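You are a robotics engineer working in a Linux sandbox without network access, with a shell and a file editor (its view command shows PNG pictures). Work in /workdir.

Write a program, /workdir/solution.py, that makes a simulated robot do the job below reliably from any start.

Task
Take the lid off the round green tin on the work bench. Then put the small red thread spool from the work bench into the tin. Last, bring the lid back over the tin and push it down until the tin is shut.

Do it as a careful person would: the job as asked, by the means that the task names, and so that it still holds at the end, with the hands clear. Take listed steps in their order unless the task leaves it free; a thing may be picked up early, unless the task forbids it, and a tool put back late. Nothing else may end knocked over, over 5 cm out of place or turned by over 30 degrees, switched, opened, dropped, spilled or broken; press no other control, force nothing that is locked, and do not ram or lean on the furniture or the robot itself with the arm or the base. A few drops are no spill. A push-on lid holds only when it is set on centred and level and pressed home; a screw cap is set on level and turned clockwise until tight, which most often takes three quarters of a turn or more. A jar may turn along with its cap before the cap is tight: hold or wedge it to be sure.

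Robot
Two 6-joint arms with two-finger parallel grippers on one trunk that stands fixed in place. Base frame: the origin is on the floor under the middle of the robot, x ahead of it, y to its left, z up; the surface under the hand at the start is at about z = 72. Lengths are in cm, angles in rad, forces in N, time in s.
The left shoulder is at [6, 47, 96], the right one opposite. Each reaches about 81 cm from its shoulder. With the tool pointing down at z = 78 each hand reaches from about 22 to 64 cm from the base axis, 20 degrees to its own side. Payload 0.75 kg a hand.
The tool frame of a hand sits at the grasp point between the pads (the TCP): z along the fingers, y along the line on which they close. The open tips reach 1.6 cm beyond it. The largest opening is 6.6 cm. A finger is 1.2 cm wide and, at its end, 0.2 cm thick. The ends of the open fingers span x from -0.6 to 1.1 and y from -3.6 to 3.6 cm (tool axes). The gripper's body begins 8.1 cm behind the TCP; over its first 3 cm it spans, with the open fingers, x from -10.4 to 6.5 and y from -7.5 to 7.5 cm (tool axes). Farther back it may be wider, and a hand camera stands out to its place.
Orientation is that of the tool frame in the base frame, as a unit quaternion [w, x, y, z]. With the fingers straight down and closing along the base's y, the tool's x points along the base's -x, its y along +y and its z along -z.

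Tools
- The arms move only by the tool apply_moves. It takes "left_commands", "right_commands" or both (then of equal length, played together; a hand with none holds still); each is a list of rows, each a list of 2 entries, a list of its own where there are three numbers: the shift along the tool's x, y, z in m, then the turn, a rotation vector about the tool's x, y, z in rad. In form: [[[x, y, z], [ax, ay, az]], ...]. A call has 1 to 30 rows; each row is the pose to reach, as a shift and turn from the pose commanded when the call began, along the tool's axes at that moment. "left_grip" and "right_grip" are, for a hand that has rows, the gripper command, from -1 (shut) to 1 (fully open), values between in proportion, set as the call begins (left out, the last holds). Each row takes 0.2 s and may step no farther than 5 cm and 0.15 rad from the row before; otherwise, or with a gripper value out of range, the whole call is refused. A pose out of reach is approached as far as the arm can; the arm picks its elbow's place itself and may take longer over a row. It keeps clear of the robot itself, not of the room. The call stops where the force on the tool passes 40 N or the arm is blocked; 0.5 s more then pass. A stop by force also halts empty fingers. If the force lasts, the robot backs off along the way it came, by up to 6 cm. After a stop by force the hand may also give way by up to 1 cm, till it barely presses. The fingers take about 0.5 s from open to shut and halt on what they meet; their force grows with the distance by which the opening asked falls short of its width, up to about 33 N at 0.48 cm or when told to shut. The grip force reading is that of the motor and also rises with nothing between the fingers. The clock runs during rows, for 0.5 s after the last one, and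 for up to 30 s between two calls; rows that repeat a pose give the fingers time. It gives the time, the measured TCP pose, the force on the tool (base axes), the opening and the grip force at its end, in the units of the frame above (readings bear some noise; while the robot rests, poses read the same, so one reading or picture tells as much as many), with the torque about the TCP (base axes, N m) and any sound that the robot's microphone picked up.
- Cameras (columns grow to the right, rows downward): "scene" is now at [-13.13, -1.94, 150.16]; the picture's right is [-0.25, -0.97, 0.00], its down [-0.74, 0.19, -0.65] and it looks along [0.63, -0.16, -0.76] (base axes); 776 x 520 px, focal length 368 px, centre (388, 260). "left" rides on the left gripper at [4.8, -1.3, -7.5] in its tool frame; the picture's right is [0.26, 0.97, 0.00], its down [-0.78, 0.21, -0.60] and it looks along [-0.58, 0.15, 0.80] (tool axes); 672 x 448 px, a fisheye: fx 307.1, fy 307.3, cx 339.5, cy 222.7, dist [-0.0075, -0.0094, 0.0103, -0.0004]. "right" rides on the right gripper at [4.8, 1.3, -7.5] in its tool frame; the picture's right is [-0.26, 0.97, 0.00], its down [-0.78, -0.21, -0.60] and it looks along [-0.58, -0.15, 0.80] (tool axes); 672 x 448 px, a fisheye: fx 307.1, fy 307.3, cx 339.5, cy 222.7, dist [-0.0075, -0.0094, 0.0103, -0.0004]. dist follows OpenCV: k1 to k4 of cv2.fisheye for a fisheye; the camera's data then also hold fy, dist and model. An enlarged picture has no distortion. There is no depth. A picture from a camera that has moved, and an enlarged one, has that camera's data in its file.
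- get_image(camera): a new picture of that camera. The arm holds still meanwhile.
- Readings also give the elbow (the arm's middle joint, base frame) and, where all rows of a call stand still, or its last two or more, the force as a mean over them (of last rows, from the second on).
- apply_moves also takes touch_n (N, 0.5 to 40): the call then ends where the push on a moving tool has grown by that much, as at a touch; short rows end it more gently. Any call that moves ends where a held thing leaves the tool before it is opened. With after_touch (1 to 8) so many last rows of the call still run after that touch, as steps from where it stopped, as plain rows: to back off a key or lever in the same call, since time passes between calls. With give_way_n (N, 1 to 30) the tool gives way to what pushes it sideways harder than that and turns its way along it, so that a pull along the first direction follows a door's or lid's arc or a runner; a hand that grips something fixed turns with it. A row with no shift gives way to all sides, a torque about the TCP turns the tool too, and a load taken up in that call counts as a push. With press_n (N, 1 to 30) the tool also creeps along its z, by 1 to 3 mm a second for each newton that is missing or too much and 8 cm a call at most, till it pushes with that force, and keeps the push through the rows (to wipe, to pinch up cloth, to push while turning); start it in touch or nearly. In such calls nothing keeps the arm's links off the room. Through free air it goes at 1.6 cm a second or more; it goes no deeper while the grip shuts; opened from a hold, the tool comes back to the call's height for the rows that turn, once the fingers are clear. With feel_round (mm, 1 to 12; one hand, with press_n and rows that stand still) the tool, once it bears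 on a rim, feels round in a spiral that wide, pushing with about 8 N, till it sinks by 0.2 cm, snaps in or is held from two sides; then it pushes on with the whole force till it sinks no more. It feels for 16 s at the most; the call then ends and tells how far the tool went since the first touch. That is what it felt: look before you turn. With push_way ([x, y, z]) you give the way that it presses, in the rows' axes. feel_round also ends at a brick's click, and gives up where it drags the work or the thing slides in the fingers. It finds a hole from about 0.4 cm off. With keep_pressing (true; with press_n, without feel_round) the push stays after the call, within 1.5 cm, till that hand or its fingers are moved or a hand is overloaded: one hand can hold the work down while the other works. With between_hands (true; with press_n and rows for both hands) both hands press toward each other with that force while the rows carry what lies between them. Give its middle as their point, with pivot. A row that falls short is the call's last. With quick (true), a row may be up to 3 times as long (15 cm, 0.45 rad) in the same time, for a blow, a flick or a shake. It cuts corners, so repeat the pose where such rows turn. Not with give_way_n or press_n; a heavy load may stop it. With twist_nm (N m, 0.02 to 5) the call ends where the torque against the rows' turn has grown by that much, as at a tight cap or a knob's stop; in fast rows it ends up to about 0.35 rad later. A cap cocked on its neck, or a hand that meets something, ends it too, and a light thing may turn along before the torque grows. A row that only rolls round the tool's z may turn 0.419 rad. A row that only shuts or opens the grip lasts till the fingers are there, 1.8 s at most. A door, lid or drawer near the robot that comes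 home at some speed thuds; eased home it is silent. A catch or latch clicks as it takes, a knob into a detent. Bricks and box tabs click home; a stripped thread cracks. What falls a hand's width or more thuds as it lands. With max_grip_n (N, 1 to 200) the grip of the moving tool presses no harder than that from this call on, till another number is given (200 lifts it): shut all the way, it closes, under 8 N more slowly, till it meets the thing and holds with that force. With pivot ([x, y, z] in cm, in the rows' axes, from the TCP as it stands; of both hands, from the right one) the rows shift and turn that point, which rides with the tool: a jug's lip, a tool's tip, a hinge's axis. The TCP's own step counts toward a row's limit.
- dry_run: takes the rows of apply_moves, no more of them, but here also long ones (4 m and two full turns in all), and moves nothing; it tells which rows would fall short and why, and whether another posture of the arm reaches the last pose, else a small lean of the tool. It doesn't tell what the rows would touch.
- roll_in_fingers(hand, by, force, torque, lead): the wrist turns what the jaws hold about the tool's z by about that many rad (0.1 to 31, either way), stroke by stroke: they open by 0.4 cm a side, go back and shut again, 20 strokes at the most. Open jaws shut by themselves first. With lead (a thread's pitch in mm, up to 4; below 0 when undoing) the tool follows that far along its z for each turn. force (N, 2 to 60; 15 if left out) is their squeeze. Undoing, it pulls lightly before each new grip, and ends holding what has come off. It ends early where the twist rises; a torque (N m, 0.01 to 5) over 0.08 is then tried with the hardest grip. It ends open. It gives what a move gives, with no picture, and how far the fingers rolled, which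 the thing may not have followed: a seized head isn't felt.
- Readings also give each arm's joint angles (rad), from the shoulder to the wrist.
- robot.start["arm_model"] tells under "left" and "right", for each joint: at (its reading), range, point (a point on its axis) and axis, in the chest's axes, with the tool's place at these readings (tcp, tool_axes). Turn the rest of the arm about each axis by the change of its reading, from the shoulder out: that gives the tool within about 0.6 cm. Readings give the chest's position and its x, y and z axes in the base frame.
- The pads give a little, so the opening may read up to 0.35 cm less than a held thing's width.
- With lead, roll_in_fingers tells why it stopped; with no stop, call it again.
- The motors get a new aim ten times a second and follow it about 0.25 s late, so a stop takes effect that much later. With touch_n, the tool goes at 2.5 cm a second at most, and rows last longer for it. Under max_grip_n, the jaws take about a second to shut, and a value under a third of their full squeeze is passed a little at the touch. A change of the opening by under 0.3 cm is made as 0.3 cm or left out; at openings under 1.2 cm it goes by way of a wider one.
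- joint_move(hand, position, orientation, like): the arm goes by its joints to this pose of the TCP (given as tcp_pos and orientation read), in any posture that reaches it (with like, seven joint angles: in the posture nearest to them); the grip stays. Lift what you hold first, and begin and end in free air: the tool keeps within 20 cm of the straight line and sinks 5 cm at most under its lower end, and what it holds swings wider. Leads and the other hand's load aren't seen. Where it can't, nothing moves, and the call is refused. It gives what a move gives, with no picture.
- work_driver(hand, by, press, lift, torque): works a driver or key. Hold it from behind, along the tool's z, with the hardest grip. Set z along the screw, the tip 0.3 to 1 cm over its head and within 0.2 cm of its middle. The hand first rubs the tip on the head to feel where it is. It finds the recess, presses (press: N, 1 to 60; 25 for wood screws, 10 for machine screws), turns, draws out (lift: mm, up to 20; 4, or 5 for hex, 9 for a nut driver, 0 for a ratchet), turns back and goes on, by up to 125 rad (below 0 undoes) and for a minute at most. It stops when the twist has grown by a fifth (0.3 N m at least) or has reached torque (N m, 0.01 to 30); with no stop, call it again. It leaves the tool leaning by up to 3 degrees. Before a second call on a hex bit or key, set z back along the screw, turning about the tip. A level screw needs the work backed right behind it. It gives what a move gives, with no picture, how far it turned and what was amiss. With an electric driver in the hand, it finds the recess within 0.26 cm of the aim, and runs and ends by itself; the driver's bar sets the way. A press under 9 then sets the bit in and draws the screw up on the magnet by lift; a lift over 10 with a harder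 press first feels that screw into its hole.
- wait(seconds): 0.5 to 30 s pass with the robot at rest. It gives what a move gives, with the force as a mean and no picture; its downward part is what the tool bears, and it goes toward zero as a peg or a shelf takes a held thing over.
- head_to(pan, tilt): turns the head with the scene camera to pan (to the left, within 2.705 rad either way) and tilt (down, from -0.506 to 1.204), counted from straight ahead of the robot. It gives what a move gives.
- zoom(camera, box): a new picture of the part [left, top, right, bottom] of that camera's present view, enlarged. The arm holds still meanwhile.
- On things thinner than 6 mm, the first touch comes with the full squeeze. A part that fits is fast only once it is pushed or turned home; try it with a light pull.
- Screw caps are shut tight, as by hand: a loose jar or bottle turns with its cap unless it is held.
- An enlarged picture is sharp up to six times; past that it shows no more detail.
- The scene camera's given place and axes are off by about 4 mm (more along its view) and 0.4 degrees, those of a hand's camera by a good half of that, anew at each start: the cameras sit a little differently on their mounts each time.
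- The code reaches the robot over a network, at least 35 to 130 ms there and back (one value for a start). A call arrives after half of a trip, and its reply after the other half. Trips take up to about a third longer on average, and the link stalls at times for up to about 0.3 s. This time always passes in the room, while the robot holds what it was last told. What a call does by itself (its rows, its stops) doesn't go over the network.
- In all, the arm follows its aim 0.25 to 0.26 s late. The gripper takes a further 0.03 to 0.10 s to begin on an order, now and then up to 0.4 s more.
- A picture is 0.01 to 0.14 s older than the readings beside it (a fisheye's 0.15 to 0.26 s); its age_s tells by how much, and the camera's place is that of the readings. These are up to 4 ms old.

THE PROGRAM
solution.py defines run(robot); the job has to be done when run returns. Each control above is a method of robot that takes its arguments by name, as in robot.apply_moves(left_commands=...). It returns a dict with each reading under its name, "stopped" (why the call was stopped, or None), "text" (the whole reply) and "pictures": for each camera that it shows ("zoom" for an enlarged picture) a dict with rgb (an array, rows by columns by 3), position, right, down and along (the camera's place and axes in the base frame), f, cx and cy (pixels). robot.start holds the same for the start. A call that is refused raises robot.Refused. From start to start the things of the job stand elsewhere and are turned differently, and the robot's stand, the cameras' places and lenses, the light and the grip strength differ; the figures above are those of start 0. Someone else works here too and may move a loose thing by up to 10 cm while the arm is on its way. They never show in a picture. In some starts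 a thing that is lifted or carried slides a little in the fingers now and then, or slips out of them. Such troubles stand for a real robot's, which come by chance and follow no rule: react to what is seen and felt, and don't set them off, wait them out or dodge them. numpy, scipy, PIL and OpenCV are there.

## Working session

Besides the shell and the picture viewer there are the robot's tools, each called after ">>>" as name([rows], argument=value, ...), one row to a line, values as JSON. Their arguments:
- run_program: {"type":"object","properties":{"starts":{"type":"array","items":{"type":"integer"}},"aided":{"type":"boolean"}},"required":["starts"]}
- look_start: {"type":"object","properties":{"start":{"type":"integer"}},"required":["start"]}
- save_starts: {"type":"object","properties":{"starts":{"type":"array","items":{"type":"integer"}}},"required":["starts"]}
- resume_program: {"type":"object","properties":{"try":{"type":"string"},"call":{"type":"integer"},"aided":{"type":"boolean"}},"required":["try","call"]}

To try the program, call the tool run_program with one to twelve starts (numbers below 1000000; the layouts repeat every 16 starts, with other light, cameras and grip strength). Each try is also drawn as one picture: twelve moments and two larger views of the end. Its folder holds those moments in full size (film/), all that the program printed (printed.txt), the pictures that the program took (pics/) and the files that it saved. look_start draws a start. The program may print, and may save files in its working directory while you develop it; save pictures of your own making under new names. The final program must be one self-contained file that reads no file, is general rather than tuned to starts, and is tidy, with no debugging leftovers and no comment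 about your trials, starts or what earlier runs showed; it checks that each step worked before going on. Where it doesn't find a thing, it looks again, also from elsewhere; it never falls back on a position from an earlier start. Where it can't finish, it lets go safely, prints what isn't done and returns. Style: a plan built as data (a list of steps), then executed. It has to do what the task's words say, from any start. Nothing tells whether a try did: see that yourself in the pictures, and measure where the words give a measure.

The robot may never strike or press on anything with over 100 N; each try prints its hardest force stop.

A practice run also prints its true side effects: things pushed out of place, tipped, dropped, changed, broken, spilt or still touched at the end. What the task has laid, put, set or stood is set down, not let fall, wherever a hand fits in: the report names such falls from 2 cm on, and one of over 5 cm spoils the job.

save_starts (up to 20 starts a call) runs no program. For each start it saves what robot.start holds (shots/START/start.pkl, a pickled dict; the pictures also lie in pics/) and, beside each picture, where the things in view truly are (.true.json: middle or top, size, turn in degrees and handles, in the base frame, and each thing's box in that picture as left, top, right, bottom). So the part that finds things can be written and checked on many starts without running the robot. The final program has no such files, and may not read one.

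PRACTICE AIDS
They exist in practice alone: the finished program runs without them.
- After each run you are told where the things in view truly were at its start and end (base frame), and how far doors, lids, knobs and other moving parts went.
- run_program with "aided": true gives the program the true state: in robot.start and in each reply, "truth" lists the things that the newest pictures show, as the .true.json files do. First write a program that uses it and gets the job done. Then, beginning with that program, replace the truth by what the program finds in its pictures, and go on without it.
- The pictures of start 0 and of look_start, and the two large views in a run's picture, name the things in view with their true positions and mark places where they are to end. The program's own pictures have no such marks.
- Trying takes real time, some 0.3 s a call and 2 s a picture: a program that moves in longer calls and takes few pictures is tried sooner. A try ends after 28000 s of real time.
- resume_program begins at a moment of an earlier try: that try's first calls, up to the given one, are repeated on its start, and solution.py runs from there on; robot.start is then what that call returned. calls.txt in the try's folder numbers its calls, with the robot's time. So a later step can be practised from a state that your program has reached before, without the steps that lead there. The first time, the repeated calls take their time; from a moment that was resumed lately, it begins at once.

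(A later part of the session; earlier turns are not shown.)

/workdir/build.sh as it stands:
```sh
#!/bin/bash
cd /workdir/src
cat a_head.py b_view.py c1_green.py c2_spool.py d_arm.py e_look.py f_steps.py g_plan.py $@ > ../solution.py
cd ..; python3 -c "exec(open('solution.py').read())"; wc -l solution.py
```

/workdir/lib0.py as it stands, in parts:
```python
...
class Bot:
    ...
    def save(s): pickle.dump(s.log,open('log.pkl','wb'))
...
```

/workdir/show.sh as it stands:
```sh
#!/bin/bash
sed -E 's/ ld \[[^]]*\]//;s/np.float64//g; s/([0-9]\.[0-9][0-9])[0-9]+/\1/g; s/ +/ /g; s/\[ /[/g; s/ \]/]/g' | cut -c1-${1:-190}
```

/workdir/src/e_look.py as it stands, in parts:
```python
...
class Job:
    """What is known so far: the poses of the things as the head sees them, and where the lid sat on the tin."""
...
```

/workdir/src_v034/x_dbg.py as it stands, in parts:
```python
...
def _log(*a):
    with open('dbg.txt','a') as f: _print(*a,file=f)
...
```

>>> run_program(starts=[310,129,130,131,132,133,134,135,136,137,138,139], aided=true)

```text
start 310: the program ran to its end; ended at 151 s after 121 calls; force stops 0; side effects: none; picture: runs/035_start310/film.png
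truly, at the start (base frame, cm): biscuit tin middle [39.5, -7.4, 76.2], turned -87.0 degrees; thread spool middle [35.7, 19.2, 74.1], turned 26.0 degrees; lid middle [39.5, -7.4, 80.8], turned -87.0 degrees; long wound shuttle middle [52.9, 16.3, 72.7], turned -86.0 degrees; weaving comb middle [61.2, 14.0, 72.5], turned -94.0 degrees
truly, at the end (base frame, cm): biscuit tin middle [39.6, -7.4, 76.2], turned -87.0 degrees; thread spool middle [39.0, -7.8, 74.5], turned 25.0 degrees; lid middle [39.6, -7.4, 80.8], turned -85.0 degrees; kitchen scale tare button middle [55.0, -30.2, 73.9], slid to -0.0 (shut 0.0, open 0.2); threading hook middle [59.4, 36.5, 72.4], turned -75.0 degrees
truly, parts that move: kitchen scale tare button slides from 0 (shut) to 2 (open) mm: -0 at the start, -0 to -0 on the way, -0 at the end; top right pedestal drawer slides from 0 (shut) to 425 (open) mm: 0 at the start, 0 to 0 on the way, 0 at the end; second left pedestal drawer slides from 0 (shut) to 425 (open) mm: 0 at the start, 0 to 0 on the way, 0 at the end
Done: the spool is in the tin and the tin is shut.

start 129: the program ran to its end; ended at 175 s after 136 calls; force stops 0; side effects: none; picture: runs/035_start129/film.png
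truly, at the start (base frame, cm): biscuit tin middle [46.4, -10.2, 76.2], turned -83.0 degrees; thread spool middle [46.2, 10.1, 74.1], turned 159.0 degrees; lid middle [46.4, -10.2, 80.8], turned -83.0 degrees; long wound shuttle middle [58.0, 14.4, 72.7], turned -82.0 degrees; weaving comb middle [66.4, 12.7, 72.5], turned -90.0 degrees
truly, at the end (base frame, cm): biscuit tin middle [46.2, -10.3, 76.2], turned -83.0 degrees; thread spool middle [46.0, -10.5, 74.5], turned 144.0 degrees; lid middle [46.2, -10.3, 80.8], turned -81.0 degrees
truly, parts that move: kitchen scale tare button slides from 0 (shut) to 2 (open) mm: -0 at the start, -0 to -0 on the way, -0 at the end; top left pedestal drawer slides from 0 (shut) to 425 (open) mm: 0 at the start, 0 to 0 on the way, 0 at the end; top right pedestal drawer slides from 0 (shut) to 425 (open) mm: 0 at the start, 0 to 0 on the way, 0 at the end; second right pedestal drawer slides from 0 (shut) to 425 (open) mm: 0 at the start, 0 to 0 on the way, 0 at the end; second left pedestal drawer slides from 0 (shut) to 425 (open) mm: 0 at the start, 0 to 0 on the way, 0 at the end
Trying to shut the tin: the lid slipped out of the fingers.
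Done: the spool is in the tin and the tin is shut.

start 130: the program ran to its end; ended at 121 s after 99 calls; force stops 0; side effects: none; picture: runs/035_start130/film.png
truly, at the start (base frame, cm): biscuit tin middle [39.5, -7.6, 76.2], turned -94.0 degrees; thread spool middle [27.9, 10.6, 74.1], turned -32.0 degrees; lid middle [39.5, -7.6, 80.8], turned -94.0 degrees; long wound shuttle middle [55.5, 14.4, 72.7], turned -92.0 degrees; kitchen scale tare button middle [52.3, -32.0, 73.9], slid to -0.0 (shut 0.0, open 0.2); weaving comb middle [63.4, 11.1, 72.5], turned -101.0 degrees
truly, at the end (base frame, cm): biscuit tin middle [39.6, -7.6, 76.2], turned -94.0 degrees; thread spool middle [39.4, -8.2, 74.5], turned -53.0 degrees; kitchen scale tare button middle [52.3, -32.0, 73.9], slid to -0.0 (shut 0.0, open 0.2); lid middle [39.6, -7.6, 80.8], turned -93.0 degrees
truly, parts that move: kitchen scale tare button slides from 0 (shut) to 2 (open) mm: -0 at the start, -0 to -0 on the way, -0 at the end; top left pedestal drawer slides from 0 (shut) to 425 (open) mm: 0 at the start, 0 to 0 on the way, 0 at the end
Done: the spool is in the tin and the tin is shut.

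start 131: the program ran to its end; ended at 137 s after 108 calls; force stops 0; side effects: none; picture: runs/035_start131/film.png
truly, at the start (base frame, cm): biscuit tin middle [43.5, -0.8, 76.2], turned -84.0 degrees; thread spool middle [45.8, 16.1, 74.1], turned 55.0 degrees; lid middle [43.5, -0.8, 80.8], turned -84.0 degrees; kitchen scale tare button middle [60.4, -22.6, 73.9], slid to -0.0 (shut 0.0, open 0.2); long wound shuttle middle [55.3, 23.6, 72.7], turned -82.0 degrees
truly, at the end (base frame, cm): biscuit tin middle [43.6, -0.8, 76.2], turned -83.0 degrees; thread spool middle [43.1, -0.7, 74.5], turned 89.0 degrees; long wound shuttle middle [55.3, 23.6, 72.7], turned -82.0 degrees; threading hook middle [60.5, 44.3, 72.4], turned -72.0 degrees
truly, parts that move: kitchen scale tare button slides from 0 (shut) to 2 (open) mm: -0 at the start, -0 to -0 on the way, -0 at the end; top left pedestal drawer slides from 0 (shut) to 425 (open) mm: 0 at the start, 0 to 0 on the way, 0 at the end; second left pedestal drawer slides from 0 (shut) to 425 (open) mm: 0 at the start, 0 to 0 on the way, 0 at the end; top right pedestal drawer slides from 0 (shut) to 425 (open) mm: 0 at the start, 0 to 0 on the way, 0 at the end; second right pedestal drawer slides from 0 (shut) to 425 (open) mm: 0 at the start, 0 to 0 on the way, 0 at the end
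Trying to put the spool into the tin: the spool has moved.
Done: the spool is in the tin and the tin is shut.

start 132: the program ran to its end; ended at 118 s after 95 calls; force stops 0; side effects: none; picture: runs/035_start132/film.png
truly, at the start (base frame, cm): biscuit tin middle [40.8, -3.4, 76.2], turned -85.0 degrees; thread spool middle [38.0, 33.0, 74.1], turned 18.0 degrees; lid middle [40.8, -3.4, 80.8], turned -85.0 degrees; kitchen scale tare button middle [57.1, -25.7, 73.9], slid to -0.0 (shut 0.0, open 0.2); kitchen scale middle [65.2, -19.5, 72.9], turned -85.0 degrees; long wound shuttle middle [53.4, 20.7, 72.7], turned -84.0 degrees
truly, at the end (base frame, cm): biscuit tin middle [40.9, -3.4, 76.2], turned -85.0 degrees; thread spool middle [40.8, -3.2, 74.5], turned -16.0 degrees; kitchen scale tare button middle [57.1, -25.7, 73.9], slid to -0.0 (shut 0.0, open 0.2); long wound shuttle middle [53.4, 20.7, 72.7], turned -84.0 degrees; threading hook middle [59.3, 41.1, 72.4], turned -73.0 degrees; lid middle [40.9, -3.4, 80.8], turned -85.0 degrees
truly, parts that move: kitchen scale tare button slides from 0 (shut) to 2 (open) mm: -0 at the start, -0 to -0 on the way, -0 at the end; top left pedestal drawer slides from 0 (shut) to 425 (open) mm: 0 at the start, 0 to 0 on the way, 0 at the end; top right pedestal drawer slides from 0 (shut) to 425 (open) mm: 0 at the start, 0 to 0 on the way, 0 at the end; second right pedestal drawer slides from 0 (shut) to 425 (open) mm: 0 at the start, 0 to 0 on the way, 0 at the end
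Done: the spool is in the tin and the tin is shut.

start 133: the program ran to its end; ended at 118 s after 97 calls; force stops 0; side effects: none; picture: runs/035_start133/film.png
truly, at the start (base frame, cm): biscuit tin middle [40.8, -3.9, 76.2], turned -87.0 degrees; thread spool middle [46.3, 19.4, 74.1], turned 44.0 degrees; lid middle [40.8, -3.9, 80.8], turned -87.0 degrees; long wound shuttle middle [53.9, 19.9, 72.7], turned -85.0 degrees
truly, at the end (base frame, cm): biscuit tin middle [40.9, -3.9, 76.2], turned -87.0 degrees; thread spool middle [40.5, -3.5, 74.5], turned 25.0 degrees; kitchen scale tare button middle [56.5, -26.5, 73.9], slid to -0.0 (shut 0.0, open 0.2); lid middle [40.9, -3.9, 80.8], turned -86.0 degrees; threading hook middle [60.3, 40.2, 72.4], turned -75.0 degrees; long wound shuttle middle [53.9, 19.9, 72.7], turned -85.0 degrees
truly, parts that move: kitchen scale tare button slides from 0 (shut) to 2 (open) mm: -0 at the start, -0 to -0 on the way, -0 at the end; top left pedestal drawer slides from 0 (shut) to 425 (open) mm: 0 at the start, 0 to 0 on the way, 0 at the end; top right pedestal drawer slides from 0 (shut) to 425 (open) mm: 0 at the start, 0 to 0 on the way, 0 at the end; second right pedestal drawer slides from 0 (shut) to 425 (open) mm: 0 at the start, 0 to 0 on the way, 0 at the end
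Done: the spool is in the tin and the tin is shut.

start 134: the program ran to its end; ended at 116 s after 95 calls; force stops 0; side effects: none; picture: runs/035_start134/film.png
truly, at the start (base frame, cm): biscuit tin middle [39.5, -7.4, 76.2], turned -87.0 degrees; thread spool middle [35.7, 19.2, 74.1], turned 26.0 degrees; lid middle [39.5, -7.4, 80.8], turned -87.0 degrees; long wound shuttle middle [52.9, 16.3, 72.7], turned -86.0 degrees; weaving comb middle [61.2, 14.0, 72.5], turned -94.0 degrees; kitchen scale tare button middle [55.0, -30.2, 73.9], slid to -0.0 (shut 0.0, open 0.2); kitchen scale middle [63.4, -24.3, 72.9], turned -87.0 degrees; pick-up stick middle [68.5, 18.5, 72.2], turned -89.0 degrees
truly, at the end (base frame, cm): biscuit tin middle [39.5, -7.4, 76.2], turned -87.0 degrees; thread spool middle [38.7, -6.6, 74.5], turned 11.0 degrees; lid middle [39.5, -7.4, 80.8], turned -87.0 degrees; kitchen scale tare button middle [55.0, -30.2, 73.9], slid to -0.0 (shut 0.0, open 0.2); threading hook middle [59.4, 36.5, 72.4], turned -75.0 degrees
truly, parts that move: kitchen scale tare button slides from 0 (shut) to 2 (open) mm: -0 at the start, -0 to -0 on the way, -0 at the end; top right pedestal drawer slides from 0 (shut) to 425 (open) mm: 0 at the start, 0 to 0 on the way, 0 at the end
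Done: the spool is in the tin and the tin is shut.

start 135: the program ran to its end; ended at 173 s after 139 calls; force stops 0; side effects: none; picture: runs/035_start135/film.png
truly, at the start (base frame, cm): biscuit tin middle [46.3, -7.1, 76.2], turned -91.0 degrees; thread spool middle [36.6, 19.6, 74.1], turned 5.0 degrees; lid middle [46.3, -7.1, 80.8], turned -91.0 degrees
truly, at the end (base frame, cm): biscuit tin middle [45.8, -7.4, 76.2], turned -91.0 degrees; thread spool middle [45.6, -7.7, 74.5], turned 3.0 degrees; lid middle [45.8, -7.4, 80.8], turned -89.0 degrees; kitchen scale tare button middle [60.2, -30.9, 73.9], slid to -0.0 (shut 0.0, open 0.2)
truly, parts that move: kitchen scale tare button slides from 0 (shut) to 2 (open) mm: -0 at the start, -0 to -0 on the way, -0 at the end; top left pedestal drawer slides from 0 (shut) to 425 (open) mm: 0 at the start, 0 to 0 on the way, 0 at the end; second left pedestal drawer slides from 0 (shut) to 425 (open) mm: 0 at the start, 0 to 0 on the way, 0 at the end; top right pedestal drawer slides from 0 (shut) to 425 (open) mm: 0 at the start, 0 to 0 on the way, 0 at the end; second right pedestal drawer slides from 0 (shut) to 425 (open) mm: 0 at the start, 0 to 0 on the way, 0 at the end
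Trying to put the spool into the tin: the hand's camera does not show the spool.
Done: the spool is in the tin and the tin is shut.

start 136: the program ran to its end; ended at 149 s after 122 calls; force stops 0; side effects: none; picture: runs/035_start136/film.png
truly, at the start (base frame, cm): biscuit tin middle [41.9, -11.7, 76.2], turned -92.0 degrees; thread spool middle [34.6, 12.2, 74.1], turned -22.0 degrees; lid middle [41.9, -11.7, 80.8], turned -92.0 degrees; kitchen scale tare button middle [55.3, -35.7, 73.9], slid to -0.0 (shut 0.0, open 0.2); long wound shuttle middle [57.3, 10.7, 72.7], turned -91.0 degrees; kitchen scale middle [64.1, -30.6, 72.9], turned -92.0 degrees; weaving comb middle [65.3, 7.7, 72.5], turned -99.0 degrees
truly, at the end (base frame, cm): biscuit tin middle [42.0, -11.7, 76.2], turned -92.0 degrees; thread spool middle [41.9, -11.9, 74.5], turned -49.0 degrees; lid middle [42.0, -11.7, 80.8], turned -91.0 degrees; kitchen scale tare button middle [55.3, -35.7, 73.9], slid to -0.0 (shut 0.0, open 0.2)
truly, parts that move: kitchen scale tare button slides from 0 (shut) to 2 (open) mm: -0 at the start, -0 to -0 on the way, -0 at the end; top left pedestal drawer slides from 0 (shut) to 425 (open) mm: 0 at the start, 0 to 0 on the way, 0 at the end; second left pedestal drawer slides from 0 (shut) to 425 (open) mm: 0 at the start, 0 to 0 on the way, 0 at the end; top right pedestal drawer slides from 0 (shut) to 425 (open) mm: 0 at the start, 0 to 0 on the way, 0 at the end
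Done: the spool is in the tin and the tin is shut.

start 137: the program ran to its end; ended at 128 s after 108 calls; force stops 0; side effects: none; picture: runs/035_start137/film.png
truly, at the start (base frame, cm): biscuit tin middle [40.9, -0.8, 76.2], turned -87.0 degrees; thread spool middle [29.8, 16.4, 74.1], turned 155.0 degrees; lid middle [40.9, -0.8, 80.8], turned -87.0 degrees; long wound shuttle middle [54.3, 22.8, 72.7], turned -86.0 degrees; weaving comb middle [62.6, 20.5, 72.5], turned -94.0 degrees; pick-up stick middle [69.9, 25.0, 72.2], turned -89.0 degrees
truly, at the end (base frame, cm): biscuit tin middle [40.5, -0.9, 76.2], turned -87.0 degrees; thread spool middle [39.5, 0.0, 74.5], turned 147.0 degrees; long wound shuttle middle [54.3, 22.8, 72.7], turned -86.0 degrees; kitchen scale tare button middle [56.4, -23.6, 73.9], slid to -0.0 (shut 0.0, open 0.2)
truly, parts that move: kitchen scale tare button slides from 0 (shut) to 2 (open) mm: -0 at the start, -0 to -0 on the way, -0 at the end; top left pedestal drawer slides from 0 (shut) to 425 (open) mm: 0 at the start, 0 to 0 on the way, 0 at the end; top right pedestal drawer slides from 0 (shut) to 425 (open) mm: 0 at the start, 0 to 0 on the way, 0 at the end; second right pedestal drawer slides from 0 (shut) to 425 (open) mm: 0 at the start, 0 to 0 on the way, 0 at the end; second left pedestal drawer slides from 0 (shut) to 425 (open) mm: 0 at the start, 0 to 0 on the way, 0 at the end
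Trying to put the spool into the tin: the spool has moved.
Done: the spool is in the tin and the tin is shut.

start 138: the program ran to its end; ended at 160 s after 121 calls; force stops 0; side effects: none; picture: runs/035_start138/film.png
truly, at the start (base frame, cm): biscuit tin middle [45.5, -10.1, 76.2], turned -89.0 degrees; thread spool middle [35.8, 15.0, 74.1], turned -117.0 degrees; lid middle [45.5, -10.1, 80.8], turned -89.0 degrees; kitchen scale tare button middle [60.4, -33.3, 73.9], slid to -0.0 (shut 0.0, open 0.2)
truly, at the end (base frame, cm): biscuit tin middle [45.4, -10.1, 76.2], turned -89.0 degrees; thread spool middle [45.7, -10.1, 74.5], turned -80.0 degrees; lid middle [45.4, -10.1, 80.8], turned -89.0 degrees; kitchen scale tare button middle [60.4, -33.3, 73.9], slid to -0.0 (shut 0.0, open 0.2)
truly, parts that move: kitchen scale tare button slides from 0 (shut) to 2 (open) mm: -0 at the start, -0 to -0 on the way, -0 at the end; top left pedestal drawer slides from 0 (shut) to 425 (open) mm: 0 at the start, 0 to 0 on the way, 0 at the end; second left pedestal drawer slides from 0 (shut) to 425 (open) mm: 0 at the start, 0 to 0 on the way, 0 at the end; top right pedestal drawer slides from 0 (shut) to 425 (open) mm: 0 at the start, 0 to 0 on the way, 0 at the end; second right pedestal drawer slides from 0 (shut) to 425 (open) mm: 0 at the start, 0 to 0 on the way, 0 at the end
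Done: the spool is in the tin and the tin is shut.

start 139: the program ran to its end; ended at 148 s after 119 calls; force stops 0; side effects: none; picture: runs/035_start139/film.png
truly, at the start (base frame, cm): biscuit tin middle [37.1, -1.8, 76.2], turned -90.0 degrees; thread spool middle [30.0, 12.1, 74.1], turned 120.0 degrees; lid middle [37.1, -1.8, 80.8], turned -90.0 degrees; kitchen scale tare button middle [51.6, -25.2, 73.9], slid to -0.0 (shut 0.0, open 0.2); kitchen scale middle [60.2, -19.7, 72.9], turned -90.0 degrees; long wound shuttle middle [51.4, 21.3, 72.7], turned -88.0 degrees
truly, at the end (base frame, cm): biscuit tin middle [37.1, -1.7, 76.2], turned -90.0 degrees; thread spool middle [36.5, -1.4, 74.5], turned 116.0 degrees; kitchen scale tare button middle [51.6, -25.2, 73.9], slid to -0.0 (shut 0.0, open 0.2); long wound shuttle middle [51.4, 21.3, 72.7], turned -88.0 degrees; threading hook middle [58.8, 41.2, 72.4], turned -78.0 degrees; lid middle [37.1, -1.7, 80.8], turned -83.0 degrees
truly, parts that move: kitchen scale tare button slides from 0 (shut) to 2 (open) mm: -0 at the start, -0 to -0 on the way, -0 at the end
Trying to shut the tin: the lid slipped out of the fingers.
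Done: the spool is in the tin and the tin is shut.
```

```bash
cd /workdir/runs; for s in 306 311; do ls 034_start$s/pics | grep -v json | tr '\n' ' '; echo; done; cd ..; cat > src/y_roll.py <<'E'


_ji=Job.__init__
def _ji2(self,robot):
    _ji(self,robot)
    s=1 if int(abs(robot.start['left_tcp_pos'][0])*100)%2 else -1
    self.spool_rolls=cycle([0.6*s,-0.6*s]); _log('rolls',s)
Job.__init__=_ji2
E
./build.sh x_dbg.py y_roll.py
```

```text
000_left.png 000_right.png 000_scene.png 005_scene.png 006_zoom.png 007_zoom.png 008_zoom.png 009_zoom.png 013_right.png 015_right.png 017_right.png 020_right.png 021_zoom.png 024_right.png 025_zoom.png 028_right.png 040_zoom.png 041_zoom.png 042_zoom.png 043_zoom.png 047_right.png 049_right.png 051_right.png 059_zoom.png 060_right.png 062_zoom.png 063_right.png 075_zoom.png 076_zoom.png 077_zoom.png 080_right.png 083_right.png 085_right.png 087_right.png 091_right.png 094_right.png 095_zoom.png 115_zoom.png 116_zoom.png 117_zoom.png 
000_left.png 000_right.png 000_scene.png 005_scene.png 006_zoom.png 007_zoom.png 008_zoom.png 009_zoom.png 013_right.png 015_right.png 017_right.png 020_right.png 021_zoom.png 024_right.png 025_zoom.png 028_right.png 042_zoom.png 043_zoom.png 044_zoom.png 045_zoom.png 046_zoom.png 050_left.png 052_left.png 054_left.png 071_zoom.png 072_zoom.png 076_right.png 078_right.png 080_right.png 086_zoom.png 087_right.png 089_zoom.png 090_right.png 103_zoom.png 104_zoom.png 105_zoom.png 108_right.png 111_right.png 113_right.png 115_right.png 119_right.png 121_right.png 122_zoom.png 124_right.png 125_zoom.png 145_zoom.png 146_zoom.png 147_zoom.png 
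1450 solution.py
```

>>> run_program(starts=[140,141,142,143,144,145,146,147,148,149,150,151], aided=true)

```text
start 140: the program ran to its end; ended at 122 s after 100 calls; force stops 0; side effects: none; picture: runs/036_start140/film.png
truly, at the start (base frame, cm): biscuit tin middle [41.6, -6.5, 76.2], turned -94.0 degrees; thread spool middle [44.8, 22.0, 74.1], turned -17.0 degrees; lid middle [41.6, -6.5, 80.8], turned -94.0 degrees; long wound shuttle middle [57.8, 15.3, 72.7], turned -93.0 degrees
truly, at the end (base frame, cm): biscuit tin middle [41.5, -6.4, 76.2], turned -94.0 degrees; thread spool middle [39.7, -3.6, 74.5], turned -72.0 degrees; kitchen scale tare button middle [54.2, -31.1, 73.9], slid to -0.0 (shut 0.0, open 0.2); lid middle [41.5, -6.4, 80.8], turned -95.0 degrees
truly, parts that move: kitchen scale tare button slides from 0 (shut) to 2 (open) mm: -0 at the start, -0 to -0 on the way, -0 at the end; top left pedestal drawer slides from 0 (shut) to 425 (open) mm: 0 at the start, 0 to 0 on the way, 0 at the end; second left pedestal drawer slides from 0 (shut) to 425 (open) mm: 0 at the start, 0 to 0 on the way, 0 at the end
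Done: the spool is in the tin and the tin is shut.

start 141: the program ran to its end; ended at 146 s after 110 calls; force stops 0; side effects: none; picture: runs/036_start141/film.png
truly, at the start (base frame, cm): biscuit tin middle [40.1, -6.5, 76.2], turned -95.0 degrees; thread spool middle [42.6, 9.5, 74.1], turned -115.0 degrees; lid middle [40.1, -6.5, 80.8], turned -95.0 degrees; long wound shuttle middle [56.4, 15.3, 72.7], turned -93.0 degrees; kitchen scale tare button middle [52.5, -31.1, 73.9], slid to -0.0 (shut 0.0, open 0.2); weaving comb middle [64.3, 11.9, 72.5], turned -102.0 degrees; kitchen scale middle [61.6, -26.3, 72.9], turned -95.0 degrees
truly, at the end (base frame, cm): biscuit tin middle [40.1, -6.5, 76.2], turned -95.0 degrees; thread spool middle [40.0, -5.7, 74.5], turned -82.0 degrees; kitchen scale tare button middle [52.5, -31.1, 73.9], slid to -0.0 (shut 0.0, open 0.2); lid middle [40.1, -6.5, 80.8], turned -94.0 degrees
truly, parts that move: kitchen scale tare button slides from 0 (shut) to 2 (open) mm: -0 at the start, -0 to -0 on the way, -0 at the end; top left pedestal drawer slides from 0 (shut) to 425 (open) mm: 0 at the start, 0 to 0 on the way, 0 at the end
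Trying to put the spool into the tin: the spool has moved.
Done: the spool is in the tin and the tin is shut.

start 142: the program ran to its end; ended at 157 s after 124 calls; force stops 0; side effects: none; picture: runs/036_start142/film.png
truly, at the start (base frame, cm): biscuit tin middle [46.5, -7.9, 76.2], turned -84.0 degrees; thread spool middle [46.0, 16.6, 74.1], turned 153.0 degrees; lid middle [46.5, -7.9, 80.8], turned -84.0 degrees; long wound shuttle middle [58.5, 16.5, 72.7], turned -82.0 degrees; kitchen scale tare button middle [63.4, -29.7, 73.9], slid to -0.0 (shut 0.0, open 0.2); weaving comb middle [66.9, 14.7, 72.5], turned -91.0 degrees
truly, at the end (base frame, cm): biscuit tin middle [46.4, -8.2, 76.2], turned -84.0 degrees; thread spool middle [45.9, -8.4, 74.5], turned 150.0 degrees; lid middle [46.4, -8.2, 80.8], turned -84.0 degrees
truly, parts that move: kitchen scale tare button slides from 0 (shut) to 2 (open) mm: -0 at the start, -0 to -0 on the way, -0 at the end; top left pedestal drawer slides from 0 (shut) to 425 (open) mm: 0 at the start, 0 to 0 on the way, 0 at the end; top right pedestal drawer slides from 0 (shut) to 425 (open) mm: 0 at the start, 0 to 0 on the way, 0 at the end; second right pedestal drawer slides from 0 (shut) to 425 (open) mm: 0 at the start, 0 to 0 on the way, 0 at the end; second left pedestal drawer slides from 0 (shut) to 425 (open) mm: 0 at the start, 0 to 0 on the way, 0 at the end
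Done: the spool is in the tin and the tin is shut.

start 143: the program ran to its end; ended at 145 s after 120 calls; force stops 0; side effects: none; picture: runs/036_start143/film.png
truly, at the start (base frame, cm): biscuit tin middle [38.6, -4.3, 76.2], turned -89.0 degrees; thread spool middle [29.2, 20.4, 74.1], turned 28.0 degrees; lid middle [38.6, -4.3, 80.8], turned -89.0 degrees; kitchen scale tare button middle [53.6, -27.4, 73.9], slid to -0.0 (shut 0.0, open 0.2); kitchen scale middle [62.0, -21.7, 72.9], turned -89.0 degrees; long wound shuttle middle [52.5, 19.1, 72.7], turned -87.0 degrees
truly, at the end (base frame, cm): biscuit tin middle [38.5, -4.4, 76.2], turned -89.0 degrees; thread spool middle [38.3, -3.8, 74.5], turned 49.0 degrees; kitchen scale tare button middle [53.6, -27.4, 73.9], slid to -0.0 (shut 0.0, open 0.2); lid middle [38.5, -4.4, 80.8], turned -87.0 degrees; threading hook middle [59.5, 39.2, 72.4], turned -77.0 degrees; long wound shuttle middle [52.5, 19.1, 72.7], turned -87.0 degrees
truly, parts that move: kitchen scale tare button slides from 0 (shut) to 2 (open) mm: -0 at the start, -0 to -0 on the way, -0 at the end
Trying to shut the tin: the lid slipped out of the fingers.
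Done: the spool is in the tin and the tin is shut.

start 144: the program ran to its end; ended at 132 s after 109 calls; force stops 0; side effects: none; picture: runs/036_start144/film.png
truly, at the start (base frame, cm): biscuit tin middle [38.2, 0.7, 76.2], turned -90.0 degrees; thread spool middle [46.4, 23.2, 74.1], turned 87.0 degrees; lid middle [38.2, 0.7, 80.8], turned -90.0 degrees; kitchen scale tare button middle [52.7, -22.7, 73.9], slid to -0.0 (shut 0.0, open 0.2); long wound shuttle middle [52.5, 23.8, 72.7], turned -88.0 degrees; kitchen scale middle [61.3, -17.1, 72.9], turned -90.0 degrees; weaving comb middle [60.7, 21.1, 72.5], turned -97.0 degrees
truly, at the end (base frame, cm): biscuit tin middle [38.1, 0.8, 76.2], turned -89.0 degrees; thread spool middle [37.3, 1.5, 74.5], turned 27.0 degrees; kitchen scale tare button middle [52.7, -22.7, 73.9], slid to -0.0 (shut 0.0, open 0.2); long wound shuttle middle [52.5, 23.8, 72.7], turned -88.0 degrees; threading hook middle [59.9, 43.7, 72.4], turned -78.0 degrees
truly, parts that move: kitchen scale tare button slides from 0 (shut) to 2 (open) mm: -0 at the start, -0 to -0 on the way, -0 at the end
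Trying to put the spool into the tin: the spool has moved.
Done: the spool is in the tin and the tin is shut.

start 145: the program ran to its end; ended at 169 s after 135 calls; force stops 0; side effects: none; picture: runs/036_start145/film.png
truly, at the start (base frame, cm): biscuit tin middle [46.4, -10.2, 76.2], turned -83.0 degrees; thread spool middle [46.2, 10.1, 74.1], turned 159.0 degrees; lid middle [46.4, -10.2, 80.8], turned -83.0 degrees
truly, at the end (base frame, cm): biscuit tin middle [46.5, -10.3, 76.2], turned -83.0 degrees; thread spool middle [46.0, -10.7, 74.5], turned 160.0 degrees; lid middle [46.5, -10.3, 80.8], turned -83.0 degrees
truly, parts that move: kitchen scale tare button slides from 0 (shut) to 2 (open) mm: -0 at the start, -0 to -0 on the way, -0 at the end; top left pedestal drawer slides from 0 (shut) to 425 (open) mm: 0 at the start, 0 to 0 on the way, 0 at the end; top right pedestal drawer slides from 0 (shut) to 425 (open) mm: 0 at the start, 0 to 0 on the way, 0 at the end; second right pedestal drawer slides from 0 (shut) to 425 (open) mm: 0 at the start, 0 to 0 on the way, 0 at the end; second left pedestal drawer slides from 0 (shut) to 425 (open) mm: 0 at the start, 0 to 0 on the way, 0 at the end
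Trying to put the spool into the tin: the hand's camera does not show the spool.
Done: the spool is in the tin and the tin is shut.

start 146: the program ran to its end; ended at 127 s after 98 calls; force stops 0; side effects: none; picture: runs/036_start146/film.png
truly, at the start (base frame, cm): biscuit tin middle [39.5, -7.7, 76.2], turned -94.0 degrees; thread spool middle [27.9, 10.6, 74.1], turned -32.0 degrees; lid middle [39.5, -7.7, 80.8], turned -94.0 degrees; kitchen scale tare button middle [52.3, -32.0, 73.9], slid to -0.0 (shut 0.0, open 0.2); kitchen scale middle [61.3, -27.1, 72.9], turned -94.0 degrees; long wound shuttle middle [55.5, 14.4, 72.7], turned -92.0 degrees; weaving comb middle [63.4, 11.1, 72.5], turned -101.0 degrees
truly, at the end (base frame, cm): biscuit tin middle [39.6, -7.6, 76.2], turned -94.0 degrees; thread spool middle [39.5, -8.1, 74.5], turned -24.0 degrees; kitchen scale tare button middle [52.3, -32.0, 73.9], slid to -0.0 (shut 0.0, open 0.2); lid middle [39.6, -7.6, 80.8], turned -92.0 degrees
truly, parts that move: kitchen scale tare button slides from 0 (shut) to 2 (open) mm: -0 at the start, -0 to -0 on the way, -0 at the end; top left pedestal drawer slides from 0 (shut) to 425 (open) mm: 0 at the start, 0 to 0 on the way, 0 at the end; second left pedestal drawer slides from 0 (shut) to 425 (open) mm: 0 at the start, 0 to 0 on the way, 0 at the end
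Done: the spool is in the tin and the tin is shut.

start 147: the program ran to its end; ended at 123 s after 100 calls; force stops 0; side effects: none; picture: runs/036_start147/film.png
truly, at the start (base frame, cm): biscuit tin middle [43.5, -0.8, 76.2], turned -84.0 degrees; thread spool middle [45.8, 16.1, 74.1], turned 55.0 degrees; lid middle [43.5, -0.8, 80.8], turned -84.0 degrees; long wound shuttle middle [55.3, 23.6, 72.7], turned -82.0 degrees; kitchen scale tare button middle [60.4, -22.6, 73.9], slid to -0.0 (shut 0.0, open 0.2); weaving comb middle [63.7, 21.9, 72.5], turned -91.0 degrees
truly, at the end (base frame, cm): biscuit tin middle [43.5, -0.7, 76.2], turned -84.0 degrees; thread spool middle [42.2, 0.1, 74.5], turned 70.0 degrees; long wound shuttle middle [55.3, 23.6, 72.7], turned -82.0 degrees
truly, parts that move: kitchen scale tare button slides from 0 (shut) to 2 (open) mm: -0 at the start, -0 to -0 on the way, -0 at the end; top left pedestal drawer slides from 0 (shut) to 425 (open) mm: 0 at the start, 0 to 0 on the way, 0 at the end; second left pedestal drawer slides from 0 (shut) to 425 (open) mm: 0 at the start, 0 to 0 on the way, 0 at the end; top right pedestal drawer slides from 0 (shut) to 425 (open) mm: 0 at the start, 0 to 0 on the way, 0 at the end; second right pedestal drawer slides from 0 (shut) to 425 (open) mm: 0 at the start, 0 to 0 on the way, 0 at the end
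Done: the spool is in the tin and the tin is shut.

start 148: the program ran to its end; ended at 124 s after 98 calls; force stops 0; side effects: none; picture: runs/036_start148/film.png
truly, at the start (base frame, cm): biscuit tin middle [40.8, -3.4, 76.2], turned -85.0 degrees; thread spool middle [38.0, 33.0, 74.1], turned 18.0 degrees; lid middle [40.8, -3.4, 80.8], turned -85.0 degrees; long wound shuttle middle [53.4, 20.7, 72.7], turned -84.0 degrees; weaving comb middle [61.8, 18.7, 72.5], turned -92.0 degrees; kitchen scale tare button middle [57.1, -25.7, 73.9], slid to -0.0 (shut 0.0, open 0.2); kitchen scale middle [65.2, -19.5, 72.9], turned -85.0 degrees; pick-up stick middle [69.0, 23.4, 72.2], turned -87.0 degrees; threading hook middle [59.3, 41.1, 72.4], turned -73.0 degrees
truly, at the end (base frame, cm): biscuit tin middle [40.7, -3.7, 76.2], turned -85.0 degrees; thread spool middle [40.2, -2.3, 74.5], turned -45.0 degrees; kitchen scale tare button middle [57.1, -25.7, 73.9], slid to -0.0 (shut 0.0, open 0.2); long wound shuttle middle [53.4, 20.7, 72.7], turned -84.0 degrees; threading hook middle [59.3, 41.1, 72.4], turned -73.0 degrees; lid middle [40.7, -3.7, 80.8], turned -85.0 degrees
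truly, parts that move: kitchen scale tare button slides from 0 (shut) to 2 (open) mm: -0 at the start, -0 to -0 on the way, -0 at the end; top left pedestal drawer slides from 0 (shut) to 425 (open) mm: 0 at the start, 0 to 0 on the way, 0 at the end; top right pedestal drawer slides from 0 (shut) to 425 (open) mm: 0 at the start, 0 to 0 on the way, 0 at the end; second right pedestal drawer slides from 0 (shut) to 425 (open) mm: 0 at the start, 0 to 0 on the way, 0 at the end
Done: the spool is in the tin and the tin is shut.

start 149: the program ran to its end; ended at 116 s after 95 calls; force stops 0; side effects: none; picture: runs/036_start149/film.png
truly, at the start (base frame, cm): biscuit tin middle [40.8, -3.9, 76.2], turned -87.0 degrees; thread spool middle [46.3, 19.4, 74.1], turned 44.0 degrees; lid middle [40.8, -3.9, 80.8], turned -87.0 degrees; long wound shuttle middle [53.9, 19.9, 72.7], turned -85.0 degrees; weaving comb middle [62.2, 17.7, 72.5], turned -94.0 degrees
truly, at the end (base frame, cm): biscuit tin middle [40.8, -3.9, 76.2], turned -87.0 degrees; thread spool middle [40.8, -4.1, 74.5], turned -6.0 degrees; kitchen scale tare button middle [56.5, -26.5, 73.9], slid to -0.0 (shut 0.0, open 0.2); lid middle [40.8, -3.9, 80.8], turned -86.0 degrees; threading hook middle [60.3, 40.2, 72.4], turned -75.0 degrees; long wound shuttle middle [53.9, 19.9, 72.7], turned -85.0 degrees
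truly, parts that move: kitchen scale tare button slides from 0 (shut) to 2 (open) mm: -0 at the start, -0 to -0 on the way, -0 at the end; top left pedestal drawer slides from 0 (shut) to 425 (open) mm: 0 at the start, 0 to 0 on the way, 0 at the end; top right pedestal drawer slides from 0 (shut) to 425 (open) mm: 0 at the start, 0 to 0 on the way, 0 at the end; second right pedestal drawer slides from 0 (shut) to 425 (open) mm: 0 at the start, 0 to 0 on the way, 0 at the end
Done: the spool is in the tin and the tin is shut.

start 150: the program ran to its end; ended at 172 s after 132 calls; force stops 0; side effects: none; picture: runs/036_start150/film.png
truly, at the start (base frame, cm): biscuit tin middle [39.5, -7.4, 76.2], turned -87.0 degrees; thread spool middle [35.7, 19.2, 74.1], turned 26.0 degrees; lid middle [39.5, -7.4, 80.8], turned -87.0 degrees; long wound shuttle middle [52.9, 16.3, 72.7], turned -86.0 degrees
truly, at the end (base frame, cm): biscuit tin middle [39.6, -7.4, 76.2], turned -87.0 degrees; thread spool middle [39.1, -7.9, 74.5], turned 0.0 degrees; lid middle [39.6, -7.4, 80.8], turned -86.0 degrees; kitchen scale tare button middle [55.0, -30.2, 73.9], slid to -0.0 (shut 0.0, open 0.2); threading hook middle [59.5, 36.5, 72.4], turned -75.0 degrees
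truly, parts that move: kitchen scale tare button slides from 0 (shut) to 2 (open) mm: -0 at the start, -0 to -0 on the way, -0 at the end; top right pedestal drawer slides from 0 (shut) to 425 (open) mm: 0 at the start, 0 to 0 on the way, 0 at the end
Trying to put the spool into the tin: the spool has moved.
Done: the spool is in the tin and the tin is shut.

start 151: the program ran to its end; ended at 153 s after 123 calls; force stops 0; side effects: none; picture: runs/036_start151/film.png
truly, at the start (base frame, cm): biscuit tin middle [46.3, -7.1, 76.2], turned -91.0 degrees; thread spool middle [36.6, 19.6, 74.1], turned 5.0 degrees; lid middle [46.3, -7.1, 80.8], turned -91.0 degrees; kitchen scale tare button middle [60.2, -30.9, 73.9], slid to -0.0 (shut 0.0, open 0.2)
truly, at the end (base frame, cm): biscuit tin middle [46.3, -7.0, 76.2], turned -91.0 degrees; thread spool middle [46.0, -7.4, 74.5], turned 27.0 degrees; lid middle [46.3, -7.0, 80.8], turned -91.0 degrees; kitchen scale tare button middle [60.2, -30.9, 73.9], slid to -0.0 (shut 0.0, open 0.2)
truly, parts that move: kitchen scale tare button slides from 0 (shut) to 2 (open) mm: -0 at the start, -0 to -0 on the way, -0 at the end; top left pedestal drawer slides from 0 (shut) to 425 (open) mm: 0 at the start, 0 to 0 on the way, 0 at the end; second left pedestal drawer slides from 0 (shut) to 425 (open) mm: 0 at the start, 0 to 0 on the way, 0 at the end; top right pedestal drawer slides from 0 (shut) to 425 (open) mm: 0 at the start, 0 to 0 on the way, 0 at the end; second right pedestal drawer slides from 0 (shut) to 425 (open) mm: 0 at the start, 0 to 0 on the way, 0 at the end
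Done: the spool is in the tin and the tin is shut.
```

```bash
cd /workdir/runs && python3 -c "
from PIL import Image
fs=['034_start306/pics/076_zoom','034_start306/pics/080_right','034_start306/pics/091_right','034_start311/pics/104_zoom','034_start311/pics/108_right','034_start311/pics/119_right']
ims=[Image.open(f+'.png').convert('RGB').resize((600,400)) for f in fs]
w,h=ims[0].size
M=Image.new('RGB',(3*w,2*h))
for i,im in enumerate(ims): M.paste(im,((i%3)*w,(i//3)*h))
M.save('/tmp/m.png')"; ls 034_start306/film; grep -n -A22 "set_spool_in_tin" 036_start140/dbg.txt | ../show.sh 200
```

```text
00_0s.png
01_7s.png
02_18s.png
03_25s.png
04_37s.png
05_53s.png
06_67s.png
07_78s.png
08_90s.png
09_95s.png
10_106s.png
11_118s.png
60:== set_spool_in_tin
61- 47 move l t 56.0 p [45.39 21.19 86.45] e [-0.03 0. -0.13] F [1 1 -10] o 2.38 L[38. -30.1 72.02]/0 T[41.3 -6.6 72.]/0 S[44.7 21.8 84.5]/1
62- 48 move l t 60.4 p [34.84 2.93 87.15] e [-0.1 0.14 -0.17] F [-9 16 -1] o 2.38 L[38. -30.1 72.02]/0 T[41.3 -6.6 72.]/0 S[34.6 4.4 85.1]/2
63- * fit_tin scene 0.88 [41.1 -6.62 72.] tilt [0. 0.] 0.0s
64- * fit_tin hand 0.36 [41.2 -8.33 71.38] tilt [0. 0.] 0.0s
65- * fit_tin hand 0.52 [41.18 -8.08 72.79] tilt [-1.33 2.88] 0.0s
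66- * fit_tin hand 0.36 [41.2 -8.33 71.38] tilt [0. 0.] 0.0s
67- * fit_tin hand 0.51 [41.18 -8.08 72.79] tilt [-1.32 2.89] 0.0s
68- * fit_tin hand 0.36 [41.2 -8.33 71.38] tilt [0. 0.] 0.0s
69- * fit_tin hand 0.52 [41.18 -8.08 72.79] tilt [-1.33 2.88] 0.0s
70- * fit_tin hand 0.34 [41.2 -8.33 71.38] tilt [0. 0.] 0.0s
71- * fit_tin hand 0.52 [41.18 -8.08 72.79] tilt [-1.33 2.88] 0.0s
72- * fit_tin hand 0.35 [41.2 -8.33 71.38] tilt [0. 0.] 0.0s
73- * fit_tin hand 0.52 [41.18 -8.08 72.79] tilt [-1.33 2.88] 0.0s
74- 51 move l t 63.1 p [39.3 -5.11 87.51] e [-0.06 0.02 -0.21] F [-15 26 -4] o 2.38 L[38. -30.1 72.02]/0 T[41.3 -6.6 72.]/0 S[39.1 -3.7 85.4]/3
75- * fit_tin scene 0.86 [41.1 -6.62 72.] tilt [0. 0.] 0.0s
76- * fit_tin hand 0.69 [41.52 -7.71 72.24] tilt [0. 0.] 0.0s
77- * fit_tin hand 0.78 [41.74 -7.85 72.28] tilt [-2.43 1.15] 0.0s
78- * fit_tin hand 0.69 [41.52 -7.71 72.24] tilt [0. 0.] 0.0s
79- * fit_tin hand 0.78 [41.74 -7.85 72.28] tilt [-2.43 1.15] 0.0s
80- * fit_tin hand 0.69 [41.52 -7.71 72.24] tilt [0. 0.] 0.0s
81- * fit_tin hand 0.78 [41.74 -7.85 72.28] tilt [-2.43 1.15] 0.0s
82- * fit_tin hand 0.69 [41.52 -7.71 72.24] tilt [0. 0.] 0.0s
```

View /tmp/m.png

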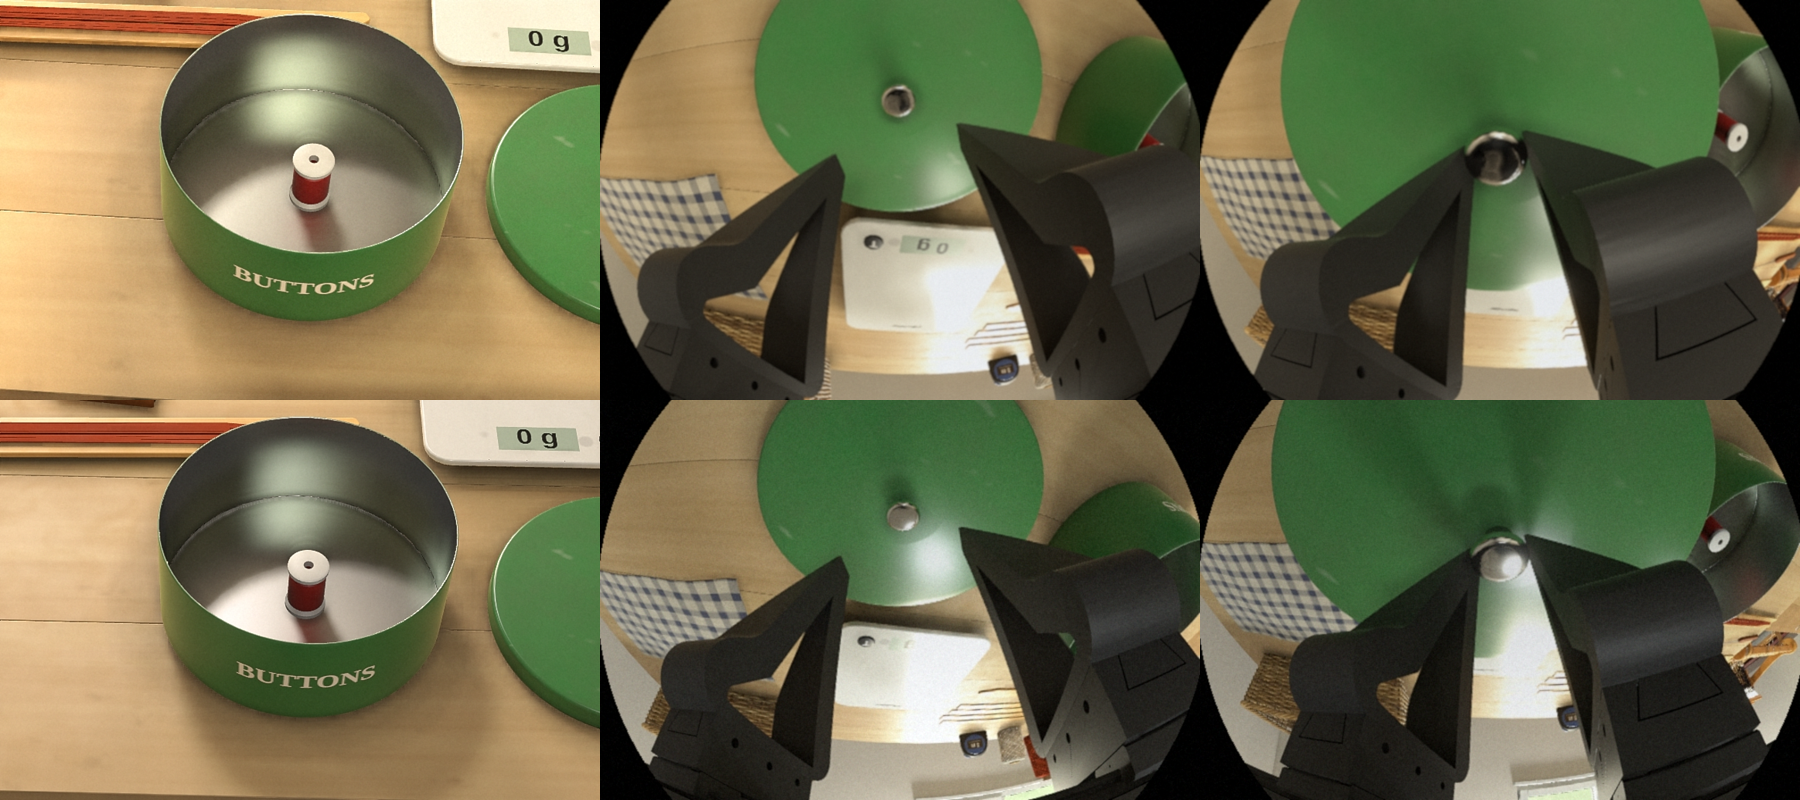

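```bash
cd /workdir && ./build.sh && awk 'length>120' solution.py; cp solution.py sol_v037.py; rm -rf src_v037; cp -r src src_v037
```

```text
1367 solution.py
```

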